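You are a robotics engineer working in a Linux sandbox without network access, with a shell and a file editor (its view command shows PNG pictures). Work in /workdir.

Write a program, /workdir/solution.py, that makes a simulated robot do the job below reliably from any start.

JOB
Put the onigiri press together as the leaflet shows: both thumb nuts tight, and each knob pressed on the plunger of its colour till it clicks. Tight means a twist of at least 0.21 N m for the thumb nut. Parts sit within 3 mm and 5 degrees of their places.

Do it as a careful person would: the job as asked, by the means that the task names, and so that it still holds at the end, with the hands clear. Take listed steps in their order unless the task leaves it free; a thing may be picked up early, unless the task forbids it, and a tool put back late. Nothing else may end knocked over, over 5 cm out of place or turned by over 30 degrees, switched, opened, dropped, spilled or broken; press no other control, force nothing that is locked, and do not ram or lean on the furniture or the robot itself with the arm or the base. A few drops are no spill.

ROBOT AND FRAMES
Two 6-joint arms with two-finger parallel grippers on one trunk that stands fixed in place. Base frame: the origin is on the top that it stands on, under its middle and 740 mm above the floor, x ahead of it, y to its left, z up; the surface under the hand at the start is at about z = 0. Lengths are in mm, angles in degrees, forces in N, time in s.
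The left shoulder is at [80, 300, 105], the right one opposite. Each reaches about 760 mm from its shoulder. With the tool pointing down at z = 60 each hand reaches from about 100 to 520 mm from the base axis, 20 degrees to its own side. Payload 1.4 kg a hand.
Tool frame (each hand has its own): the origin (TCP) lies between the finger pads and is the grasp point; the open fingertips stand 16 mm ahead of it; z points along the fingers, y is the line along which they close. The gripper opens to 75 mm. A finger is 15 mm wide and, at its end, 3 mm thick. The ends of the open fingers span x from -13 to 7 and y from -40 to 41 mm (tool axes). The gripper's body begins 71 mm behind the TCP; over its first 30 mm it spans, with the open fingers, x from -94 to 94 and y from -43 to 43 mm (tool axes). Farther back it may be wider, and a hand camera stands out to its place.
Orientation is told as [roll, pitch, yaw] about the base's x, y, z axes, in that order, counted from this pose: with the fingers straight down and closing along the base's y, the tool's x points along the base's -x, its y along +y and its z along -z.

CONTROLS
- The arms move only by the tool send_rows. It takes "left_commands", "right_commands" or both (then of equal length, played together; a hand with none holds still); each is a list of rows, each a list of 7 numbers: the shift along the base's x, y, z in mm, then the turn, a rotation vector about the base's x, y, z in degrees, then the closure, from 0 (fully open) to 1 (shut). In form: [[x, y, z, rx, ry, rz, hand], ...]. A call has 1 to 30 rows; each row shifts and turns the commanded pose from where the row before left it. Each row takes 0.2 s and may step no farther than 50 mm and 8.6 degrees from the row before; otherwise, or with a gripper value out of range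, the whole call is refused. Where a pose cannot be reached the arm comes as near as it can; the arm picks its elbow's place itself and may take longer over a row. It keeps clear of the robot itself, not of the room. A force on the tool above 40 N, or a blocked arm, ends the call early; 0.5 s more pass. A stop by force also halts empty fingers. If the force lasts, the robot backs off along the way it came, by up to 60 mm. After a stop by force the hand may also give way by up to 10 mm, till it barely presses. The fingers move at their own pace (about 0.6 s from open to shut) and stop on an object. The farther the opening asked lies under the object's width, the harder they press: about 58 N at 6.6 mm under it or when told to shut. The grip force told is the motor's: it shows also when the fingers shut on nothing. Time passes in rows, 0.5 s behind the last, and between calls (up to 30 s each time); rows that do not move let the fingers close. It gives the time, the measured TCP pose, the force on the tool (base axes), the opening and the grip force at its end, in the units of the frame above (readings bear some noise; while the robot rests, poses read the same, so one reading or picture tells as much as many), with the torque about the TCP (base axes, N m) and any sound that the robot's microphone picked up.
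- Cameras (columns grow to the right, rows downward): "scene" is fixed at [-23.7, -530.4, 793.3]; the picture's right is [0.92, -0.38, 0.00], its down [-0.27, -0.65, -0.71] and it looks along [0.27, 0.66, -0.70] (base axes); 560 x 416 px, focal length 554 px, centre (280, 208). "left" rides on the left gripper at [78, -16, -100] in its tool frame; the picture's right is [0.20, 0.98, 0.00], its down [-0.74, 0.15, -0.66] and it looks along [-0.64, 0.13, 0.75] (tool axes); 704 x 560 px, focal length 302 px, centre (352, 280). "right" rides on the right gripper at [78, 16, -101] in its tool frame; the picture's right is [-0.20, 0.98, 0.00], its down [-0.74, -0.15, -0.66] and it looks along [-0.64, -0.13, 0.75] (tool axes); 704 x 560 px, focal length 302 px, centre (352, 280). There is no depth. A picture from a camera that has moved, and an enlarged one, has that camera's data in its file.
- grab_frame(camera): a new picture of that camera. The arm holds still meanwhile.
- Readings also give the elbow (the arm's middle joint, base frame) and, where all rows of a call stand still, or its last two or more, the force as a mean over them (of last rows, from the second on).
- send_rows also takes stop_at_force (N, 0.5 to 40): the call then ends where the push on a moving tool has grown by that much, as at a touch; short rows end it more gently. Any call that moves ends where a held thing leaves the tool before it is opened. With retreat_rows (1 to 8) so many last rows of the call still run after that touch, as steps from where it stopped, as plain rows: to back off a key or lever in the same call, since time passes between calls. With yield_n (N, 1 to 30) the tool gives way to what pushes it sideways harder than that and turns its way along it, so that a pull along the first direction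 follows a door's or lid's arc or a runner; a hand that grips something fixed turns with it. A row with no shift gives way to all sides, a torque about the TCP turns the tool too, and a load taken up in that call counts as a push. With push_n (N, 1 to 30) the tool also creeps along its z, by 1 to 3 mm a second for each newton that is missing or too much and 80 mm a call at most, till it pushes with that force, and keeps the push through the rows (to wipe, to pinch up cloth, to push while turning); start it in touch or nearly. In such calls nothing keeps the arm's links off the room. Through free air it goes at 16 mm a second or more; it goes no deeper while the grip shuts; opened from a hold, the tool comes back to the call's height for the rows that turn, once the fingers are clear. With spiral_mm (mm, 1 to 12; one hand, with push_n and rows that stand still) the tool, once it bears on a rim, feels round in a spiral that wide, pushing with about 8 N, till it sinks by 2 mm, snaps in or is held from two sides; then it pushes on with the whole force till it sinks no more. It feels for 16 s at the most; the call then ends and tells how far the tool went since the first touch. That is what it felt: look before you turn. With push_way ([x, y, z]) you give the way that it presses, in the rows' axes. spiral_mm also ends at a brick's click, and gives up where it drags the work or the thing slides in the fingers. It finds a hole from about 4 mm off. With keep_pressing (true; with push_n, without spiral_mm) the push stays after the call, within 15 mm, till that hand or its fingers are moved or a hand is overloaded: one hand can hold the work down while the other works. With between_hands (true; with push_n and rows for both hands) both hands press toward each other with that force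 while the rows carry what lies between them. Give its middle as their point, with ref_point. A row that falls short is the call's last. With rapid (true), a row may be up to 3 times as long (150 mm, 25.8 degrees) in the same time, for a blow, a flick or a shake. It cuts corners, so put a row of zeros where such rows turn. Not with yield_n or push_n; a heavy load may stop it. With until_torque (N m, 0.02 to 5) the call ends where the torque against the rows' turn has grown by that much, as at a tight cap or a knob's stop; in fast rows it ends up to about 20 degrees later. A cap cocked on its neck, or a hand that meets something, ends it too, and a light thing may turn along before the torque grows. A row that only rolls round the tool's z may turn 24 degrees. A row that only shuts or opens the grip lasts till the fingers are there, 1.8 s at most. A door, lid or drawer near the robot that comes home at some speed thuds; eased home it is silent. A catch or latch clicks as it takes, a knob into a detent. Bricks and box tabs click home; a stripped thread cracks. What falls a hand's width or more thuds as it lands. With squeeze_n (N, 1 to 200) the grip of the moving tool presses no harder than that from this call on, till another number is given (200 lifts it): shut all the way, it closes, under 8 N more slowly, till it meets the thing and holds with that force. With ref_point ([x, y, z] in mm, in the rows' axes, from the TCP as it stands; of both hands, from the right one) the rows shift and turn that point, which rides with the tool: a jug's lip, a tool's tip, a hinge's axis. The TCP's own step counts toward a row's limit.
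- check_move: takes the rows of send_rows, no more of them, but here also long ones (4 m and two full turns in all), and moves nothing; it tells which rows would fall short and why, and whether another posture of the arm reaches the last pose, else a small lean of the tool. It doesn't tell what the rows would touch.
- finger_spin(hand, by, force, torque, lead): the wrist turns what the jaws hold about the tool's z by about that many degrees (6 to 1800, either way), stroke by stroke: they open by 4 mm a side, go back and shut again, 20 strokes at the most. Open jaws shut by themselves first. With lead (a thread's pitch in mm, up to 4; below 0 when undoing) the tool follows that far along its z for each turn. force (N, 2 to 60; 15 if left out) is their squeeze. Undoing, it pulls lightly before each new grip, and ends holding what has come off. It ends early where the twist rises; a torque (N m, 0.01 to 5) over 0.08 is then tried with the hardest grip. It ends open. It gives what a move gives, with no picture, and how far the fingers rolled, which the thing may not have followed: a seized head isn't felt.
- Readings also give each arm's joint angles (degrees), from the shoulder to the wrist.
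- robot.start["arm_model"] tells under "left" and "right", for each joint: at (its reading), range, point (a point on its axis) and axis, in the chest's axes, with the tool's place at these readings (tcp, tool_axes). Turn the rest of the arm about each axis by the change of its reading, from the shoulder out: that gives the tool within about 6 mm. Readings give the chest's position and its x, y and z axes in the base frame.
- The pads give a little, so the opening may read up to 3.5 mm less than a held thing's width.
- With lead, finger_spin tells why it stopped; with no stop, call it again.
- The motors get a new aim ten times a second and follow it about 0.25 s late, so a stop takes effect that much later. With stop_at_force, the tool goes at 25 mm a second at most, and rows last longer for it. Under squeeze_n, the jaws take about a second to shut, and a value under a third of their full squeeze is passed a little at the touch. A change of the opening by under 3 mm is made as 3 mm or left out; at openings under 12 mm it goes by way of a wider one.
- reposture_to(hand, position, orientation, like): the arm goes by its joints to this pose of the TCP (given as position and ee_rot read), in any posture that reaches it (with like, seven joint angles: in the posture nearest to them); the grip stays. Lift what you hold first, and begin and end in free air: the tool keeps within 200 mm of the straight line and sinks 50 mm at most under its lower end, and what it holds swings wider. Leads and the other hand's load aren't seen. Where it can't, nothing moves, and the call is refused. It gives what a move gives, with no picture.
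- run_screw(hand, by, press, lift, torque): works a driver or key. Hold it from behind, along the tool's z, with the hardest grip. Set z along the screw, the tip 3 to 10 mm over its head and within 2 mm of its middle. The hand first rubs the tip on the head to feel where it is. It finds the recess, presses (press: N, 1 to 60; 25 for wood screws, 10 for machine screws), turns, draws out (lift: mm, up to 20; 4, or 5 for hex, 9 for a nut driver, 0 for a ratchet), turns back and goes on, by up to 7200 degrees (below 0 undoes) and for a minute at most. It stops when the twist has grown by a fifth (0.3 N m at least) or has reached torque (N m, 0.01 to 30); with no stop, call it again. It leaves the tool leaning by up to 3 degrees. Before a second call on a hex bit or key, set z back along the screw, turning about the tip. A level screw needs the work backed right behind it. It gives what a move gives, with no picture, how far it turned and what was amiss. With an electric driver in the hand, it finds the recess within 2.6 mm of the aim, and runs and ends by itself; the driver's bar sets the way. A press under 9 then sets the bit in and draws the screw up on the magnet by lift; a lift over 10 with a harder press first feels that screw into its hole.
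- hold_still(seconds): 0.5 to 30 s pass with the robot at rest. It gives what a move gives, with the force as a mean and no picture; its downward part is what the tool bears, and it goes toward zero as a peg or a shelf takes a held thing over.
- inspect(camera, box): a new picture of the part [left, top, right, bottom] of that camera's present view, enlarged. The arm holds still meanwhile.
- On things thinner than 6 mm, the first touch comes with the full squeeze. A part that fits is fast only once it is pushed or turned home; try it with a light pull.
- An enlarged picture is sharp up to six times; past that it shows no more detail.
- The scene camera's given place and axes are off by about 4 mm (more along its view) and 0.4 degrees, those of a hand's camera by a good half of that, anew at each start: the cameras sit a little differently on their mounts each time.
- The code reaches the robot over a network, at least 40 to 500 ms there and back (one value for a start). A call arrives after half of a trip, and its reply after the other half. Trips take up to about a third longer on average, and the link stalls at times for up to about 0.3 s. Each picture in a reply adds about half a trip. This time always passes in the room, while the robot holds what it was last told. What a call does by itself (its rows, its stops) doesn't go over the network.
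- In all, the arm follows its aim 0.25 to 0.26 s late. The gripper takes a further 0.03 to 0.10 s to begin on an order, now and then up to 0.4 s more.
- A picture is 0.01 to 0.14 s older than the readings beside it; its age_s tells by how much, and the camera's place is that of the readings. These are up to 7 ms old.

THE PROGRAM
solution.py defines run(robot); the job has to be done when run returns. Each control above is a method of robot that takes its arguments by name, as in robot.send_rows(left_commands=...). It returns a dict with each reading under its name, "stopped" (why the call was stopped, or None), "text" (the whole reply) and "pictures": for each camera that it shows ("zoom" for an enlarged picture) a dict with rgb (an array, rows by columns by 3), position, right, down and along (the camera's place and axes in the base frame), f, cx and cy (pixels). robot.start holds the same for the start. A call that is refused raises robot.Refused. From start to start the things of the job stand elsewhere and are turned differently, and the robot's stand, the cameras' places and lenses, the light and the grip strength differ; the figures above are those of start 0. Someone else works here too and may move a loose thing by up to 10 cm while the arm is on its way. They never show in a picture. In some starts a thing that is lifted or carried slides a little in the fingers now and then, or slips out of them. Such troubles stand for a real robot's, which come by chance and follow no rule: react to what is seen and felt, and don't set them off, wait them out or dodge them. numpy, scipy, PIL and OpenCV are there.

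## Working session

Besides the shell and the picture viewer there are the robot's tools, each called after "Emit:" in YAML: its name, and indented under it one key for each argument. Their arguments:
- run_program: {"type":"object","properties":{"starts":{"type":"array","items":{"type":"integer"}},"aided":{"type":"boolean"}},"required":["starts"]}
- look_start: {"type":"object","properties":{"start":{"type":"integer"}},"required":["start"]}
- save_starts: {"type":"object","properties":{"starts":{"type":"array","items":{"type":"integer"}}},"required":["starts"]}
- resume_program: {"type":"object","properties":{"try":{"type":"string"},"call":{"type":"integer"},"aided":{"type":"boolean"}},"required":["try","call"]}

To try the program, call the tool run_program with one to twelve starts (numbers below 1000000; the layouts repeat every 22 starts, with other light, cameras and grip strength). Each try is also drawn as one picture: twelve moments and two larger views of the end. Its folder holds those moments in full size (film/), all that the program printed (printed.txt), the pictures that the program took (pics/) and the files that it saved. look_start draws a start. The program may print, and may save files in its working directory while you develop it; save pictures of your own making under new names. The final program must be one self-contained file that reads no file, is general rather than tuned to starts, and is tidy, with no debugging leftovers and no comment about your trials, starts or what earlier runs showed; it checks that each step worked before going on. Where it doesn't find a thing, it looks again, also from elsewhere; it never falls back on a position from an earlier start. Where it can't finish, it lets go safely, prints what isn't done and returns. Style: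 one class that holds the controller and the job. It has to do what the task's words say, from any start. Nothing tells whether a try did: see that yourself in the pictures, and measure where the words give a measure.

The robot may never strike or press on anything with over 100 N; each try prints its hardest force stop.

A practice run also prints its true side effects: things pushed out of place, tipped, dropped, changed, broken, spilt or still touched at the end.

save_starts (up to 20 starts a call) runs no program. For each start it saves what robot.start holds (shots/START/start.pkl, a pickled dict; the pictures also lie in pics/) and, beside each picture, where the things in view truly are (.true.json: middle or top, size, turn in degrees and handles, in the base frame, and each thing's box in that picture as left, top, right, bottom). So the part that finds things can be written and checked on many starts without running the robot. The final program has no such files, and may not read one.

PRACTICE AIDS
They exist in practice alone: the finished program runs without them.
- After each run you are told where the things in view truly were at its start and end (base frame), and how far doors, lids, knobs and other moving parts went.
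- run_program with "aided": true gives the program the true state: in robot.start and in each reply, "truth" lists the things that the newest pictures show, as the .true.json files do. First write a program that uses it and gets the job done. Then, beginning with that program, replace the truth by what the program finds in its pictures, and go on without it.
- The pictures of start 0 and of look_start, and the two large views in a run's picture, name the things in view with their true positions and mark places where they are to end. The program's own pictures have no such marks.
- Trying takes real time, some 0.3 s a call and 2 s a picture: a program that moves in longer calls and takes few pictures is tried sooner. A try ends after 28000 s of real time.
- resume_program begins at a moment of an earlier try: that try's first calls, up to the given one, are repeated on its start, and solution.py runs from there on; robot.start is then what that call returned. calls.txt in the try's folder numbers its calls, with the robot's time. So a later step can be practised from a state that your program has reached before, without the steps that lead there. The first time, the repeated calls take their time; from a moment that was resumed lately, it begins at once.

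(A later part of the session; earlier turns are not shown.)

Emit:
run_program:
  starts: [9]

```text
start 9: the program ran to its end; ended at 50 s after 28 calls; force stops 0; side effects: press plate is still touched; picture: runs/014_start9/film.png
truly, at the start (base frame, mm): onigiri press base middle [350.0, 170.0, 57.0], turned -90.0 degrees; mould plate middle [474.0, 230.0, 9.0], turned 90.0 degrees; heart ring middle [232.0, 127.0, 18.0], turned -118.0 degrees; heart plunger middle [255.0, -14.0, 45.0], turned 172.0 degrees; triangle ring middle [370.0, -75.0, 18.0], turned -19.0 degrees; triangle plunger middle [194.0, 50.0, 45.0], turned 98.0 degrees; round ring middle [182.0, 249.0, 18.0], turned -72.0 degrees; round plunger middle [454.0, -69.0, 45.0], turned -78.0 degrees; guide bar middle [540.0, 170.0, 6.0], turned -91.0 degrees; pink knob middle [401.0, 346.0, 15.0], turned 42.0 degrees; yellow knob middle [190.0, 352.0, 15.0], turned -21.0 degrees; green knob middle [341.0, 384.0, 15.0], turned -35.0 degrees; thumb nut middle [263.0, 244.0, 9.0], turned -122.0 degrees; thumb nut middle [526.0, 392.0, 9.0], turned 99.0 degrees; green divider middle [320.0, -275.0, 25.0], turned -90.0 degrees; green divider middle [320.0, -235.0, 25.0], turned -90.0 degrees
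truly, at the end (base frame, mm): onigiri press base middle [350.0, 170.0, 57.0], turned -90.0 degrees; mould plate middle [470.0, 230.0, 24.0], turned 90.0 degrees; heart ring middle [232.0, 127.0, 18.0], turned -118.0 degrees; heart plunger middle [255.0, -14.0, 45.0], turned 172.0 degrees; triangle ring middle [370.0, -75.0, 18.0], turned -19.0 degrees; triangle plunger middle [194.0, 50.0, 45.0], turned 98.0 degrees; round ring middle [182.0, 249.0, 18.0], turned -72.0 degrees; round plunger middle [454.0, -69.0, 45.0], turned -78.0 degrees; guide bar middle [540.0, 170.0, 6.0], turned -91.0 degrees; pink knob middle [401.0, 346.0, 15.0], turned 42.0 degrees; yellow knob middle [190.0, 352.0, 15.0], turned -21.0 degrees; green knob middle [341.0, 384.0, 15.0], turned -35.0 degrees; thumb nut middle [263.0, 244.0, 9.0], turned -122.0 degrees; thumb nut middle [526.0, 392.0, 9.0], turned 99.0 degrees; pink band middle [240.0, -390.0, 50.0], turned -90.0 degrees; bento box middle [370.0, -425.0, 23.0], turned -90.0 degrees
```

```bash
cd /workdir; ls; wc -l s/*.py x/*.py; tail -30 runs/014_start9/log.txt; cat runs/014_start9/printed.txt | tail -20
```

```text
__pycache__
build.sh
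cal
mont.py
pics
rect.py
runs
s
shots
solution.py
src
start0
tab.py
v
x
   88 s/a_geom.py
  182 s/b_models.py
  259 s/c_vision.py
   83 s/d_arm.py
   83 s/e_room.py
  236 s/f_belief.py
  228 s/g_motion.py
  175 s/h_handle.py
   56 s/z_dev.py
   21 x/t1.py
   23 x/t2.py
 1434 total
[3 t4]   look x1.0 3.0s bas? q0.74 v0.5; moupla? q0.88 v0.9; guibar? q0.55 v0.7; guibar? q0.54 v0.5 c0.5; pinkno? q0.70 v1.0; grekno? q0.73 v1.0
[5 t9]   look x1.0 2.1s pinkno q0.86 v0.6; moupla? q0.92 v1.0; guibar? q0.91 v1.0; secthunut? q0.66 v1.0
[7 t16]   look x1.0 1.5s bas q0.80 v1.0; moupla q0.87 v0.4; guibar q0.93 v0.9; hearin? q0.88 v1.0; hearin? q0.52 v1.0; hearin? q0.52 v1.0; heaplu? q0.80 v1.0; tririn? q0.91 v0.8; triplu? q0.82 v1.0; rouplu? q0.78 v0.8
[9 t21]   look x1.0 0.4s bas q0.74 v0.6; moupla q0.92 v0.3; heaplu q0.80 v0.9; tririn? q0.81 v1.0; rouplu? q0.79 v1.0
[11 t26]   look x1.0 0.3s bas q0.87 v0.4; pinkno q0.81 v1.0; grekno q0.76 v1.0; firthunut q0.65 v1.0; rourin? q0.58 v1.0
[13 t30]   look x1.0 0.4s bas q0.74 v0.8; moupla q0.84 v0.5; guibar q0.75 v0.6; hearin q0.85 v0.7; pinkno q0.83 v1.0; grekno q0.84 v1.0; yelkno? q0.74 v0.9; rourin? q0.79 v1.0; secthunut? q0.62 v1.0
[15 t33]   look x1.0 0.2s bas q0.79 v0.6; moupla q0.89 v0.9; guibar! q0.76 v0.3 c0.4; rourin q0.53 v1.0; grekno q0.65 v0.4; firthunut q0.55 v1.0; secthunut? q0.82 v1.0
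[15 t33] survey True 6 cpu 10.010802319
[15 t33] CHECKPOINT survey call 15
[17 t37]   look x1.0 0.2s bas! q0.64 v0.7 c0.2; moupla q0.85 v1.0; guibar q0.78 v0.7; pinkno q0.86 v0.8; yelkno q0.91 v1.0; rourin q0.90 v0.6; firthunut q0.79 v0.4; secthunut q0.65 v1.0
[19 t40]   look x1.4 0.2s bas! q0.71 v0.5 c0.3; moupla q0.83 v1.0; guibar q0.96 v0.6
[26 t48] plan mould plate 0 68.0 1.93 width 55.4 56.0
[28 t50]   look x1.3 0.2s bas! q0.67 v0.5 c0.3; guibar q0.75 v0.5; yelkno q0.84 v0.8; secthunut q0.53 v0.6; moupla q0.84 v0.6
[28 t50] Traceback (most recent call last):
  File "solution.py", line 1400, in run
    a.fit_part(a.plate, lambda: a.press_axes() @ flat(z=SLAB_TOP), 10, [])
    ~~~~~~~~~~^^^^^^^^^^^^^^^^^^^^^^^^^^^^^^^^^^^^^^^^^^^^^^^^^^^^^^^^^^^^
  File "solution.py", line 1319, in fit_part
    self.travel(motor_angles([flat(z=entry + 10) @ target() @ inverse(part.pose)], self.errors)[0])
    ~~~~~~~~~~~^^^^^^^^^^^^^^^^^^^^^^^^^^^^^^^^^^^^^^^^^^^^^^^^^^^^^^^^^^^^^^^^^^^^^^^^^^^^^^^^^^^^
  File "solution.py", line 1040, in travel
    raise Trouble('no free way for the arm')
RuntimeError: no free way for the arm
```

```bash
cd /workdir; cat s/a_geom.py s/b_models.py
```

```text
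"""Puts the onigiri press together with the left arm and its hand camera.

Lengths are in mm and angles in degrees. A pose is a 4 x 4 matrix, and a twist is six numbers: a
shift and a rotation vector, both in the axes of the pose that it changes.
"""
from types import SimpleNamespace as Record

import cv2
import numpy as np
from scipy.spatial.transform import Rotation

cv2.setNumThreads(1)

DOWN = np.diag([-1.0, 1.0, -1.0])
UP = np.array([0.0, 0.0, 1.0])


# ---------------------------------------------------------------- poses

def frame(shift=(0, 0, 0), turn=(0, 0, 0)):
    """The pose with this origin and this rotation vector or rotation matrix."""
    pose, turn = np.eye(4), np.asarray(turn, float)
    pose[:3, :3] = turn if turn.ndim == 2 else cv2.Rodrigues(np.radians(turn))[0]
    pose[:3, 3] = shift
    return pose


def flat(x=0, y=0, z=0, yaw=0):
    return frame((x, y, z), (0, 0, yaw))


def twisted(twist):
    return frame(twist[:3], twist[3:])


def inverse(pose):
    return frame(-pose[:3, 3] @ pose[:3, :3], pose[:3, :3].T)


def rotation_vector(matrix):
    return Rotation.from_matrix(matrix).as_rotvec(degrees=True)


def gap(start, end):
    """The twist that leads from one pose to the other."""
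    step = inverse(start) @ end
    return np.r_[step[:3, 3], rotation_vector(step[:3, :3])]


def adjoint(pose):
    """Turns a twist in the pose's own axes into one in the axes that the pose is given in."""
    turn = pose[:3, :3]
    lever = np.radians(np.cross(pose[:3, 3], turn.T).T)
    return np.block([[turn, lever], [np.zeros((3, 3)), turn]])


def place(pose, points):
    return np.asarray(points, float) @ pose[:3, :3].T + pose[:3, 3]


def length(vector):
    return np.linalg.norm(vector, axis=-1)


def unit(vector):
    return vector / (length(vector)[..., None] + 1e-12)


def heading(pose):
    return np.degrees(np.arctan2(pose[1, 0], pose[0, 0]))


def lean(pose):
    """The angle between the pose's z axis and the vertical."""
    return np.degrees(np.arccos(np.clip(pose[2, 2], -1, 1)))


def polar(radius, angle):
    return radius * np.array([np.cos(np.radians(angle)), np.sin(np.radians(angle))]).T


def straight(start, end, shift=10, turn=4):
    """Evenly spaced poses after start up to end."""
    step = gap(start, end)
    count = int(max(length(step[:3]) / shift, length(step[3:]) / turn)) + 1
    return [start @ twisted(step * (i + 1) / count) for i in range(count)]


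# ---------------------------------------------------------------- shapes of the parts

COLOURS = {'heart': 'pink', 'triangle': 'yellow', 'round': 'green'}
PITCH, POST, PIN = 63.0, 116.0, 31.5
SLAB_TOP, SHOULDER, THREAD_TOP = 20.0, 90.8, 114.0
PLATE_TOP, STUD_TOP, RING_TOP, STEM_TOP = 10.4, 16.8, 36.0, 90.0
BAR_TOP, NUT_TOP, KNOB_TOP = 11.0, 18.0, 30.0


def arc(centre, radius, first, last, count):
    return centre + polar(radius, np.linspace(first, last, count))


def circle(radius, count=24):
    return polar(radius, np.arange(count) * 360 / count)


def rectangle(x, y):
    return np.array([[x, -y], [x, y], [-x, y], [-x, -y]], float)


def lobes(shape):
    """The circles (x, y, radius) at the corners of a plunger's foot."""
    if shape == 'round':
        return [(0, 0, 21.0)]
    if shape == 'triangle':
        return [(*polar(16.04, angle), 8.54) for angle in (-30, 90, 210)]
    return [(0, -15.74, 4.8), (10.3, 7.93, 12.13), (-10.3, 7.93, 12.13)]


def outline(shape, margin):
    """The outline of a plunger's foot, widened by the margin."""
    corners = [((x, y), radius + margin) for x, y, radius in lobes(shape)]
    if shape == 'round':
        return circle(corners[0][1], 32)
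    if shape == 'triangle':
        return np.vstack([arc(*corner, first, first + 120, 8)
                          for corner, first in zip(corners, (-90, 30, 150))])
    tip, lobe = corners[:2]
    notch = np.degrees(np.arccos(-min(lobe[0][0] / lobe[1], 0.999)))
    half = np.vstack([arc(*tip, -90, -40, 4), arc(*lobe, -40, notch, 12)])
    return np.vstack([half, (half * [-1, 1])[-2:0:-1]])


def solid(sections, paint, x=0, tube=False):
    """The mesh through (outline, height) sections; an edge is two ends and two face normals."""
    ring = np.array([np.c_[points + [x, 0], np.full(len(points), z)] for points, z in sections])
    if tube:
        ring = np.concatenate([ring, ring[:1]])
    else:
        ring = np.concatenate([0 * ring[:1] + ring[0].mean(0), ring, 0 * ring[:1] + ring[-1].mean(0)])
    onward = np.roll(ring, -1, 1)
    normal = unit(np.cross(onward[1:] - ring[:-1], ring[1:] - onward[:-1]))
    faces = np.concatenate([np.stack([ring[:-1], onward[:-1], onward[1:]], 2),
                            np.stack([ring[:-1], onward[1:], ring[1:]], 2)]).reshape(-1, 3, 3)
    level = np.stack([ring[:-1], onward[:-1], np.roll(normal, 1, 0), normal], 2)
    upright = np.stack([ring[:-1], ring[1:], np.roll(normal, 1, 1), normal], 2)
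    edges = np.concatenate([level, upright] if tube else [level[1:], upright[1:-1]])
    return Record(faces=faces, paint=np.full(len(faces), paint), edges=edges.reshape(-1, 4, 3))


def lathe(profile, paint, x=0, count=24):
    return solid([(circle(radius, count), z) for radius, z in profile], paint, x)


def prism(points, bottom, top, paint):
    return solid([(points, bottom), (points, top)], paint)


def hole(radius, x, z):
    rim = np.c_[circle(radius) + [x, 0], np.full(24, z)]
    onward = np.roll(rim, -1, 0)
    edges = np.stack([rim, onward, 0 * rim + UP, unit([x, 0, z] - (rim + onward) / 2)], 1)
    return Record(faces=np.zeros((0, 3, 3)), paint=np.full(0, ''), edges=edges)


def joined(*meshes):
    return Record(**{key: np.concatenate([vars(mesh)[key] for mesh in meshes])
                     for key in ('faces', 'paint', 'edges')})


def block(x, y, bottom, top, radius=0, half=(0, 0)):
    """An upright box with round corners, for distances: middle, half sizes and corner radius."""
    return [x, y, (bottom + top) / 2, *half, (top - bottom) / 2, radius]


def shape_blocks(shape, margin, bottom, top, x=0):
    circles = lobes(shape) + ([] if shape == 'round' else [(0, 0, 16.5)])
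    return [block(x + a, b, bottom, top, radius + margin) for a, b, radius in circles]


def base_model():
    meshes = [solid([(rectangle(134, 43), 3.4), (rectangle(134, 43), SLAB_TOP - 1.6),
                     (rectangle(132.4, 41.4), SLAB_TOP)], 'red')]
    blocks = [block(0, 0, 0, SLAB_TOP, half=(134, 43))]
    for side in (-1, 1):
        meshes += [lathe([(9, SLAB_TOP), (9, SHOULDER), (4, SHOULDER), (4, THREAD_TOP - 1.5),
                          (2.8, THREAD_TOP)], '', side * POST),
                   lathe([(3.4, SLAB_TOP), (3.4, SLAB_TOP + 5), (1.7, SLAB_TOP + 9)], '',
                         side * PIN, 12)]
        blocks += [block(side * POST, 0, 0, SHOULDER, 9), block(side * POST, 0, 0, THREAD_TOP, 4),
                   block(side * PIN, 0, 0, SLAB_TOP + 10, 4)]
    return joined(*meshes), blocks


def plate_model():
    meshes = [prism(rectangle(98, 28), 0, PLATE_TOP, 'grey')]
    meshes += [hole(4.55, x, PLATE_TOP) for x in (-PIN, PIN)]
    blocks = [block(0, 0, 0, PLATE_TOP, half=(98, 28))]
    for shape, x in zip(COLOURS, (-PITCH, 0, PITCH)):
        steps = (0.1, PLATE_TOP), (0.1, 14.1), (-1.7, STUD_TOP)
        meshes.append(solid([(outline(shape, margin), z) for margin, z in steps], COLOURS[shape], x))
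        blocks += shape_blocks(shape, 0, 0, STUD_TOP, x)
    return joined(*meshes), blocks


def ring_model(shape):
    steps = (4, 0), (4, RING_TOP), (2.7, RING_TOP), (1.2, RING_TOP - 6.8), (1.2, 0)
    mesh = solid([(outline(shape, margin), z) for margin, z in steps], COLOURS[shape], tube=True)
    return mesh, shape_blocks(shape, 4, 0, RING_TOP)


def plunger_model(shape):
    mesh = joined(prism(outline(shape, 0), 0, 6.1, COLOURS[shape]),
                  lathe([(6.05, 6.1), (6.05, 82.4), (2.7, STEM_TOP)], COLOURS[shape]))
    return mesh, shape_blocks(shape, 0, 0, 6.1) + [block(0, 0, 0, STEM_TOP, 6)]


def bar_model():
    mesh = joined(prism(rectangle(132, 16), 0, BAR_TOP, 'wood'),
                  *[hole(7.2, x, BAR_TOP) for x in (-PITCH, 0, PITCH)],
                  *[hole(4.6, x, BAR_TOP) for x in (-POST, POST)])
    return mesh, [block(0, 0, 0, BAR_TOP, half=(132, 16))]


def nut_model():
    mesh = joined(lathe([(9, 0), (9, 6)], 'grey', count=16),
                  prism(circle(15.5, 8), 6, NUT_TOP, 'grey'), hole(4.25, 0, NUT_TOP))
    return mesh, [block(0, 0, 0, 6, 9), block(0, 0, 6, NUT_TOP, 15.5)]


def knob_model(shape):
    profile = (11.8, 0), (11.8, 18), (15.6, 18), (15.6, 25.2), (12, KNOB_TOP)
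    mesh = lathe(profile, COLOURS[shape], count=32)
    return mesh, [block(0, 0, 0, 18, 11.8), block(0, 0, 18, KNOB_TOP, 15.6)]


def make_parts():
    """Every part by name. It looks the same after a turn by its period; 0 means any turn."""
    periods = {'heart': 360, 'triangle': 120, 'round': 0}
    table = [('base', 'base', None, 180, base_model()), ('mould plate', 'plate', None, 360, plate_model()),
             ('guide bar', 'bar', None, 180, bar_model())]
    for shape in COLOURS:
        table += [(shape + ' ring', 'ring', shape, periods[shape], ring_model(shape)),
                  (shape + ' plunger', 'plunger', shape, periods[shape], plunger_model(shape)),
                  (COLOURS[shape] + ' knob', 'knob', shape, 0, knob_model(shape))]
    table += [(which + ' thumb nut', 'nut', None, 45, nut_model()) for which in ('first', 'second')]
    parts = {}
    for name, kind, shape, period, (mesh, blocks) in table:
        corners = np.unique(mesh.faces.reshape(-1, 3).round(2), axis=0)
        parts[name] = Record(name=name, kind=kind, shape=shape, period=period, mesh=mesh,
                             blocks=np.array(blocks, float), corners=corners,
                             middle=UP * corners[:, 2].max() / 2, parent=None, pose=None, sure=False,
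                             score=0)
    return parts


def finger_sections(opening, side, margin=0):
    """One finger as (outline, z) sections in the tool's axes."""
    sections = []
    for z, back, thick in ((-50, -56, 24), (-6, -21, 8), (16 + margin, -5.5, 3)):
        middle = [(back + 6) / 2, side * (opening + thick) / 2]
        sections.append((rectangle((6 - back) / 2 + margin, thick / 2 + margin) + middle, z))
    return sections


def gripper_faces(opening):
    """Triangles that cover the gripper as its camera sees it, in the tool's axes."""
    body = prism(rectangle(52, max(opening / 2 + 28, 48)) - [42, 0], -95, -48, '')
    return joined(body, *[solid(finger_sections(opening, side, 1.5), '') for side in (-1, 1)]).faces
```

```bash
cd /workdir; cat s/d_arm.py s/e_room.py s/f_belief.py
```

```text
# ---------------------------------------------------------------- the left arm

ARM_FOOT = np.array([60.0, 300.0, 0.0])
SHOULDER_AT = np.array([20.0, 105.0])
UPPER_ARM, FOREARM, FOREARM_BEND, WRIST = 264.0, 252.2, 13.76, 74.0
TCP_FROM_WRIST = np.array([44.0, 0.0, 166.3])
ARM_JOINTS = [0, 1, 3, 4, 5, 6]

# What the readings miss: joint offsets, the sag of three joints, a twist of the arm's foot, and a
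# twist of the tool that holds only near the present posture.
OFFSETS, SAG, FOOT, LOCAL = slice(0, 6), slice(6, 9), slice(9, 15), slice(15, 21)
ERROR_MEAN = np.r_[np.zeros(6), 0.06, 0.0, 0.37, 0, 0, -1, 0, -0.9, 0, np.zeros(6)]
ERROR_SPREAD = np.r_[0.4, 0.8, 1.2, 1.5, 1.2, 2.2, 0.06, 0.15, 0.25, 5, 2.5, 2.5, 0.2, 0.3, 0.1,
                     [0.5] * 3, [0.2] * 3]


def link_ends(joints):
    """The elbow, the forearm's end and the wrist as (reach, height), for joint angles (..., 6)."""
    upper = joints[..., 1]
    slopes = np.radians([upper, upper + joints[..., 2] - FOREARM_BEND, joints[..., 1:4].sum(-1)])
    links = [size * np.stack([np.sin(slope), np.cos(slope)], -1)
             for size, slope in zip((UPPER_ARM, FOREARM, WRIST), slopes)]
    return SHOULDER_AT + np.cumsum(links, 0)


def tool_poses(joints):
    """The tool's poses for joint angles (n, 6)."""
    swing = Rotation.from_euler('z', -joints[:, :1], degrees=True)
    angles = np.c_[joints[:, 1:4].sum(1) - 180, joints[:, 4] - 90, joints[:, 5]]
    poses = np.tile(np.eye(4), (len(joints), 1, 1))
    poses[:, :3, :3] = (swing * Rotation.from_euler('YXZ', angles, degrees=True)).as_matrix() @ DOWN
    reach, height = link_ends(joints)[2].T
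    poses[:, :3, 3] = (ARM_FOOT + swing.apply(np.c_[reach, 0 * reach, height])
                       + poses[:, :3, :3] @ TCP_FROM_WRIST)
    return poses


def joint_angles(poses):
    """The joint angles for tool poses (n, 4, 4), elbow up; NaN where the arm is too short."""
    wrist = poses[:, :3, 3] - poses[:, :3, :3] @ TCP_FROM_WRIST - ARM_FOOT
    swing = -np.arctan2(wrist[:, 1], wrist[:, 0])
    hand = Rotation.from_euler('z', swing[:, None]).as_matrix() @ poses[:, :3, :3] @ DOWN
    pitch = np.pi + np.arctan2(hand[:, 0, 2], hand[:, 2, 2])
    tilt = np.pi / 2 - np.arcsin(np.clip(hand[:, 1, 2], -1, 1))
    roll = np.arctan2(hand[:, 1, 0], hand[:, 1, 1])
    reach = length(wrist[:, :2]) - SHOULDER_AT[0] - WRIST * np.sin(pitch)
    height = wrist[:, 2] - SHOULDER_AT[1] - WRIST * np.cos(pitch)
    cosine = (reach ** 2 + height ** 2 - UPPER_ARM ** 2 - FOREARM ** 2) / (2 * UPPER_ARM * FOREARM)
    bend = np.arccos(np.where(abs(cosine) < 0.99, cosine, np.nan))
    upper = np.arctan2(reach, height) - np.arctan2(FOREARM * np.sin(bend), UPPER_ARM + FOREARM * cosine)
    elbow = bend + np.radians(FOREARM_BEND)
    return np.degrees(np.c_[swing, upper, elbow, pitch - upper - elbow, tilt, roll])


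def joint_errors(joints, errors):
    """How far the true joint angles lie from the readings: offsets, and sag under the arm's weight."""
    elbow, forearm, wrist = link_ends(joints)[..., 0]
    tool = tool_poses(joints)
    hand = length(place(inverse(frame(ARM_FOOT)), (tool @ [-40, 0, -100, 1])[:, :3])[:, :2])
    weights = np.array([13, 10, 7, 9])[:, None] / 1000
    levers = np.array([(SHOULDER_AT[0] + elbow) / 2, (elbow + forearm) / 2, wrist, hand])
    torques = [(weights * (levers - pivot))[first:].sum(0)
               for first, pivot in enumerate((SHOULDER_AT[0], elbow, forearm))]
    deviation = np.tile(errors[OFFSETS], (len(joints), 1))
    deviation[:, 1:4] += np.transpose(torques) * errors[SAG]
    return deviation


def foot_error(errors):
    return frame(ARM_FOOT) @ twisted(errors[FOOT]) @ frame(-ARM_FOOT)


def true_poses(joints, errors):
    """Where the tool truly is when the motors read these joint angles."""
    return foot_error(errors) @ tool_poses(joints + joint_errors(joints, errors)) @ twisted(errors[LOCAL])


def motor_angles(poses, errors):
    """The readings of the joints at which the tool truly has these poses."""
    true = joint_angles(inverse(foot_error(errors)) @ np.asarray(poses) @ inverse(twisted(errors[LOCAL])))
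    return true - joint_errors(np.nan_to_num(true), errors)


# ---------------------------------------------------------------- room to move, and ways to grip

LEAFLET_LEAN = 36
ROBOT_BLOCKS = np.array([block(60, 300, 0, 150, 62), block(60, -300, 0, 400, 90), block(0, 0, 0, 900, 50)])

# For each kind: the height at which it is gripped, the point between the pads that goes there,
# and the shifts of the grip along the part.
GRIPS = {'plate': (6, (0, 0, 12), (0, -30, 30)), 'bar': (6, (0, 0, 12), (0, -32, 32, -63, 63)),
         'ring': (25, (-3, 0, 5), (0,)), 'plunger': (56, (-3, 0, 4), (0,)),
         'nut': (12, (-2, 0, 8), (0,)), 'knob': (21.5, (-2, 0, 5), (0,))}


def block_distances(points, blocks):
    """How far each point (..., 3) lies outside the nearest of the blocks."""
    beyond = abs(points[..., None, :] - blocks[:, :3]) - blocks[:, 3:6]
    level = beyond[..., :2]
    outside = np.stack([length(np.maximum(level, 0)) + np.minimum(level.max(-1), 0) - blocks[:, 6],
                        beyond[..., 2]], -1)
    return (length(np.maximum(outside, 0)) + np.minimum(outside.max(-1), 0)).min(-1)


def gripper_balls(opening):
    """Balls (x, y, z, radius) that outline the gripper and its camera, in the tool's axes."""
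    balls = []
    for z in (16, 11, 5, -2, -10, -20, -30, -40, -50):
        back, thick = np.interp(z, (-50, -6, 16), (-56, -21, -5.5)), np.interp(z, (-50, -6, 16), (24, 8, 3))
        balls += [(x, side * (opening / 2 + y), z, 0) for side in (-1, 1) for y in (0, thick)
                  for x in np.linspace(back, 6, 3 if z > -25 else 5)]
    wide = max(opening / 2 + 25, 43) - 8
    balls += [(x, y, z, 8) for x in np.linspace(-86, -2, 7) for y in np.linspace(-wide, wide, 7)
              for z in (-60, -92)]
    balls += [(80, -16, -101, 19), (50, -12, -118, 16), (20, -6, -125, 16),
              (-44, 0, -125, 40), (-44, 0, -170, 46)]
    return np.array(balls, float)


def part_balls(part):
    """The same for a part, in its own axes."""
    points = [part.corners[::max(len(part.corners) // 70, 1)]]
    for x, y, z, a, b, height, radius in part.blocks:
        levels = np.linspace(z - height, z + height, int(height // 6) + 2)
        around = circle(radius, 8) if radius else [(u, v) for u in np.linspace(-a, a, 23) for v in (-b, 0, b)]
        points.append([(x + u, y + v, level) for u, v in around for level in levels])
    points = np.concatenate(points)
    return np.c_[points, np.zeros(len(points))]


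def closing_lines(part):
    """The directions along which the part can be gripped: (angle, middle of the grip, width)."""
    if part.kind in ('plate', 'bar'):
        return [(angle, np.array([shift, 0.0]), 2 * part.blocks[0, 4])
                for angle in (90, 270) for shift in GRIPS[part.kind][2]]
    if part.kind == 'nut':
        return [(angle + 22.5, np.zeros(2), 28.7) for angle in range(0, 360, 45)]
    if part.kind != 'ring' or part.shape == 'round':
        width = {'ring': 50, 'plunger': 12, 'knob': 31.2}[part.kind]
        return [(angle, np.zeros(2), width) for angle in range(0, 360, 15)]
    lines, corners = [], np.array(lobes(part.shape))
    for angle in range(30, 360, 60) if part.shape == 'triangle' else (0, 40, 140, 180, 220, 320):
        way = polar(1, angle)
        ends = [corners[:, :2] @ (side * way) + corners[:, 2] + 4 for side in (1, -1)]
        rounded = int(np.sum(ends[1] > ends[1].max() - 1) == 1)
        touched = corners[ends[rounded].argmax(), :2]
        middle = touched + way * ((ends[0].max() - ends[1].max()) / 2 - touched @ way)
        lines.append((angle, middle, ends[0].max() + ends[1].max()))
    return lines


def grips(part, tilts=range(-40, 45, 5)):
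    """All ways to grip the part: the tool's pose in the part's axes, tilted about the closing line."""
    height, pads, _ = GRIPS[part.kind]
    ways = []
    for angle, middle, width in closing_lines(part):
        for tilt in tilts:
            jaws = flat(*middle, height, angle - 90)
            pose = jaws @ frame(turn=(0, -tilt, 0)) @ frame(turn=DOWN)
            lowest = min(place(pose @ frame(np.negative(pads)), [(6, 0, 16), (-5.5, 0, 16)])[:, 2])
            pose = flat(z=max(2.5 - lowest, 0)) @ pose @ frame(np.negative(pads))
            ways.append(Record(pose=pose, jaws=jaws, width=width, tilt=tilt,
                               cost=(tilt / (25 if tilt > 0 else 35)) ** 2 + length(middle) / 50))
    return ways


# ---------------------------------------------------------------- the controller and the job

ON_TABLE = np.array([1, 1, 0.01, 0.01, 0.01, 1])
Trouble = RuntimeError


def read_pose(reply, hand='left'):
    turn = Rotation.from_euler('xyz', reply[hand + '_ee_rot'], degrees=True)
    return frame(reply[hand + '_position'], turn.as_matrix() @ DOWN)


class PressAssembler:
    """Finds the parts, keeps one Kalman filter over them and the arm's errors, and does the job."""

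    def __init__(self, robot):
        self.robot, self.reply = robot, robot.start
        self.command, self.closure = read_pose(robot.start), 0.0
        self.limits = np.array(robot.start['arm_model']['left']['range'], float)[ARM_JOINTS]
        self.lens = make_view(robot.start['pictures']['left'])
        self.frame_size = np.array(self.lens.rgb.shape[1::-1], float)
        self.mount = inverse(self.command) @ self.lens.read
        self.leaflet, self.reached, self.visited = 520, 0, []
        self.parts = make_parts()
        self.base, self.plate, self.bar = [self.parts[name] for name in ('base', 'mould plate', 'guide bar')]
        self.tool = Record(joints=joint_angles(self.command[None])[0])
        self.camera = Record(parent=self.tool, pose=self.mount)
        self.nodes = [self.camera, *self.parts.values()]
        self.errors = ERROR_MEAN.copy()
        for number, node in enumerate(self.nodes):
            node.slot = slice(len(self.errors) + 6 * number, len(self.errors) + 6 * number + 6)
        spread = np.r_[ERROR_SPREAD, [1.4] * 3, [0.13] * 3, np.zeros(6 * len(self.parts))]
        self.covariance = np.diag(spread ** 2)
        self.follow(self.command)

    # ------------------------------------------------------------ what is believed

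    def follow(self, reading):
        """Takes in a new reading of the tool's pose."""
        joints = joint_angles(reading[None])
        kept = np.exp(-length(joints[0] - self.tool.joints) / 40)
        self.errors[LOCAL] *= kept
        self.covariance[LOCAL] *= kept
        self.covariance[:, LOCAL] *= kept
        self.covariance[LOCAL, LOCAL] += np.diag((1 - kept ** 2) * ERROR_SPREAD[LOCAL] ** 2)
        self.tool.joints, self.tool.reading = joints[0], reading
        self.tool.true = self.tool.slope = None

    def locate(self, node):
        """A node's true pose, and how that twists with the filter's state."""
        slope = np.zeros((6, len(self.covariance)))
        if node is None:
            return np.eye(4), slope
        if node is self.tool:
            joints = node.joints[None]
            if node.true is None:
                node.true = true_poses(joints, self.errors)[0]
            if node.slope is None:
                for i, nudge in enumerate(0.01 * np.eye(len(self.errors))):
                    slope[:, i] = gap(node.true, true_poses(joints, self.errors + nudge)[0]) / 0.01
                node.slope = slope
            return node.true, node.slope
        pose, slope = self.locate(node.parent)
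        slope = adjoint(inverse(node.pose)) @ slope
        slope[:, node.slot] += np.eye(6)
        return pose @ node.pose, slope

    def relate(self, origin, node):
        """The same in the axes of another node."""
        (start, start_slope), (end, end_slope) = self.locate(origin), self.locate(node)
        pose = inverse(start) @ end
        return pose, end_slope - adjoint(inverse(pose)) @ start_slope

    def where(self, node, origin=None):
        if origin is not None:
            return inverse(self.where(origin)) @ self.where(node)
        if node is self.tool:
            return self.locate(node)[0]
        return node.pose if node.parent is None else self.where(node.parent) @ node.pose

    def learn(self, slope, information, pull):
        """The filter's update from evidence on one twist."""
        shared = self.covariance @ slope.T
        gain = shared @ np.linalg.inv(np.eye(6) + information @ slope @ shared)
        step = gain @ pull
        self.covariance -= gain @ information @ shared.T
        self.covariance = (self.covariance + self.covariance.T) / 2
        self.errors += step[:len(self.errors)]
        self.tool.true = None
        for node in self.nodes:
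            if node.pose is not None:
                node.pose = node.pose @ twisted(step[node.slot])

    def spread_of(self, part, sizes):
        """The covariance of a part's twist, for doubts of these sizes along its parent's axes."""
        axes = adjoint(frame(turn=part.pose[:3, :3].T))
        return axes @ np.diag(np.square(sizes)) @ axes.T

    def loosen(self, part, sizes):
        self.covariance[part.slot, part.slot] += self.spread_of(part, sizes)

    def assume(self, part, parent, pose, sizes):
        """Forgets what was known of a part and takes it to be at this pose."""
        part.parent, part.pose = parent, pose
        self.covariance[part.slot] = self.covariance[:, part.slot] = 0
        self.loosen(part, sizes)

    def attach(self, part, parent, sizes):
        """From now on the part moves with this parent."""
        change = np.eye(len(self.covariance))
        part.pose, change[part.slot] = self.relate(parent, part)
        part.parent = parent
        self.covariance = change @ self.covariance @ change.T
        self.loosen(part, sizes)

    def known(self):
        return [part for part in self.parts.values() if part.sure]

    # ------------------------------------------------------------ seeing

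    def cover(self, part, middle):
        """The triangles that may hide a part with this middle, in the camera's axes."""
        faces = [place(inverse(self.camera.pose), gripper_faces(self.reply['left_opening']))]
        size = length(part.corners - part.middle).max()
        for other in self.known():
            if other is not part:
                pose = self.where(other, self.camera)
                centre, other_size = place(pose, other.middle), length(other.corners - other.middle).max()
                apart = length(unit(centre) - unit(middle))
                if apart < 1.3 * (size / length(middle) + other_size / length(centre)):
                    faces.append(place(pose, other.mesh.faces))
        return np.concatenate(faces)

    def measure(self, view, part, slack):
        """Fits a part in the view, starting where it is believed to be, give or take the slack."""
        guess, slope = self.relate(self.camera, part)
        if in_picture(view, place(guess, part.corners)).mean() < 0.15:
            return None
        cover = self.cover(part, place(guess, part.middle))
        spread = slope @ self.covariance @ slope.T + self.spread_of(part, slack)
        fit = fit_edges(view, part.mesh, guess, spread, cover)
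        if fit is None:
            return None
        fit.colour = colour_match(view, part.mesh, fit.pose, cover)
        fit.good = fit.quality > 0.5 and fit.colour > 0.45 and fit.share > 0.25 and len(fit.points) > 20
        middle = place(fit.pose, part.middle)
        ray = unit(middle) @ fit.pose[:3, :3]
        width = np.ptp(pixels(view, place(fit.pose, fit.points)), axis=0).mean()
        floor = np.diag([0.15 ** 2] * 6)
        floor[:3, :3] += np.outer(ray, ray) * (length(middle) * (0.002 + 0.6 / width)) ** 2
        soften = np.linalg.inv(np.eye(6) + fit.information @ floor)
        fit.slope, fit.information, fit.pull = slope, soften @ fit.information, soften @ fit.pull
        return fit

    def accept(self, part, fit, slack):
        """Learns from a fit. If it is a surprise, the part has moved, and not the camera."""
        def surprise():
            spread = fit.slope @ self.covariance @ fit.slope.T
            weighed = np.linalg.solve(np.eye(6) + fit.information @ spread, fit.pull)
            return weighed @ spread @ weighed

        fit.surprise = surprise()
        if fit.surprise > 16:
            self.loosen(part, 3 * np.asarray(slack))
        self.learn(fit.slope, fit.information, fit.pull)

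    def slack(self, part):
        """How far a part may have shifted unseen, along its parent's axes."""
        if part.parent is self.tool:
            return np.array([1.5, 0.3, 1.5, 1, 3, 1])
        return ON_TABLE * (2 if part.parent is None else 0.5)

    def track(self, view):
        """Refines all known parts from the view, marks those that are gone, and gives the good fits."""
        fits = {}
        for part in sorted(self.known(), key=lambda part: part.parent is self.tool):
            fit = self.measure(view, part, self.slack(part))
            self.note(view, part, fit)
            if fit and fit.good:
                self.accept(part, fit, self.slack(part))
                fits[part.name] = fit
            elif fit and fit.share > 0.7 and fit.pose[2, 3] < 400:
                part.sure, part.score = False, 0
        return fits

    def note(self, view, part, fit):
        pass

    def detect(self, view):
        """Searches the table in the view for the parts that are not known for sure."""
        for kinds in (['base'], ['plate'], ['bar'], ['ring', 'plunger', 'knob', 'nut']):
            wanted = [part for part in self.parts.values() if part.kind in kinds and not part.sure]
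            if not wanted:
                continue
            faces = [place(self.where(part, self.camera), part.mesh.faces) for part in self.known()]
            faces.append(place(inverse(self.camera.pose), gripper_faces(self.reply['left_opening'])))
            blocked = silhouette(view, np.concatenate(faces))
            finds = [find for part in {(part.kind, part.shape): part for part in wanted}.values()
                     for find in self.sightings(view, part, blocked)]
            for find in sorted(finds, key=lambda find: -find.score):
                def near(part):
                    return part.pose is not None and length((self.where(part) - find.pose)[:2, 3]) < 28

                twins = [part for part in wanted
                         if (part.kind, part.shape) == (find.part.kind, find.part.shape) and not part.sure]
                rivals = [part for part in self.parts.values() if near(part) and part.parent is None]
                if not twins or any(part.sure or part.score > find.score for part in rivals):
                    continue
                part = min(twins, key=lambda part: (not near(part), part.score))
                if find.score > part.score or find.sure:
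                    self.assume(part, None, find.pose, 4 * ON_TABLE)
                    part.score = find.score
                    fit = self.measure(view, part, 0 * ON_TABLE) if find.sure else None
                    if fit and fit.good:
                        self.loosen(part, 20 * ON_TABLE)
                        self.learn(fit.slope, fit.information, fit.pull)
                        part.sure = True

    def sightings(self, view, part, blocked):
        """The places on the table where the view shows this part, each with a score."""
        before, covariance = dict(vars(part)), self.covariance.copy()
        camera, finds = self.where(self.camera), []
        for contrast, pose in candidates(view, camera, part, np.eye(4), blocked):
            self.assume(part, None, pose, 5 * ON_TABLE)
            fit = self.measure(view, part, 0 * ON_TABLE)
            self.note(view, part, fit, contrast)
            if fit and fit.good:
                seen = place(camera @ fit.pose, part.middle) - camera[:3, 3]
                middle = camera[:3, 3] + seen * (place(pose, part.middle)[2] - camera[2, 3]) / seen[2]
                whole = fit.share > (0.5 if part.kind == 'base' else 0.88)
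                finds.append(Record(part=part, pose=flat(*middle[:2], yaw=heading(camera @ fit.pose)),
                                    score=(fit.quality + contrast) * (0.5 + 0.5 * fit.share),
                                    sure=whole and fit.quality > 0.66 and len(fit.points) > 45))
        vars(part).update(before)
        self.covariance = covariance
        return finds
```

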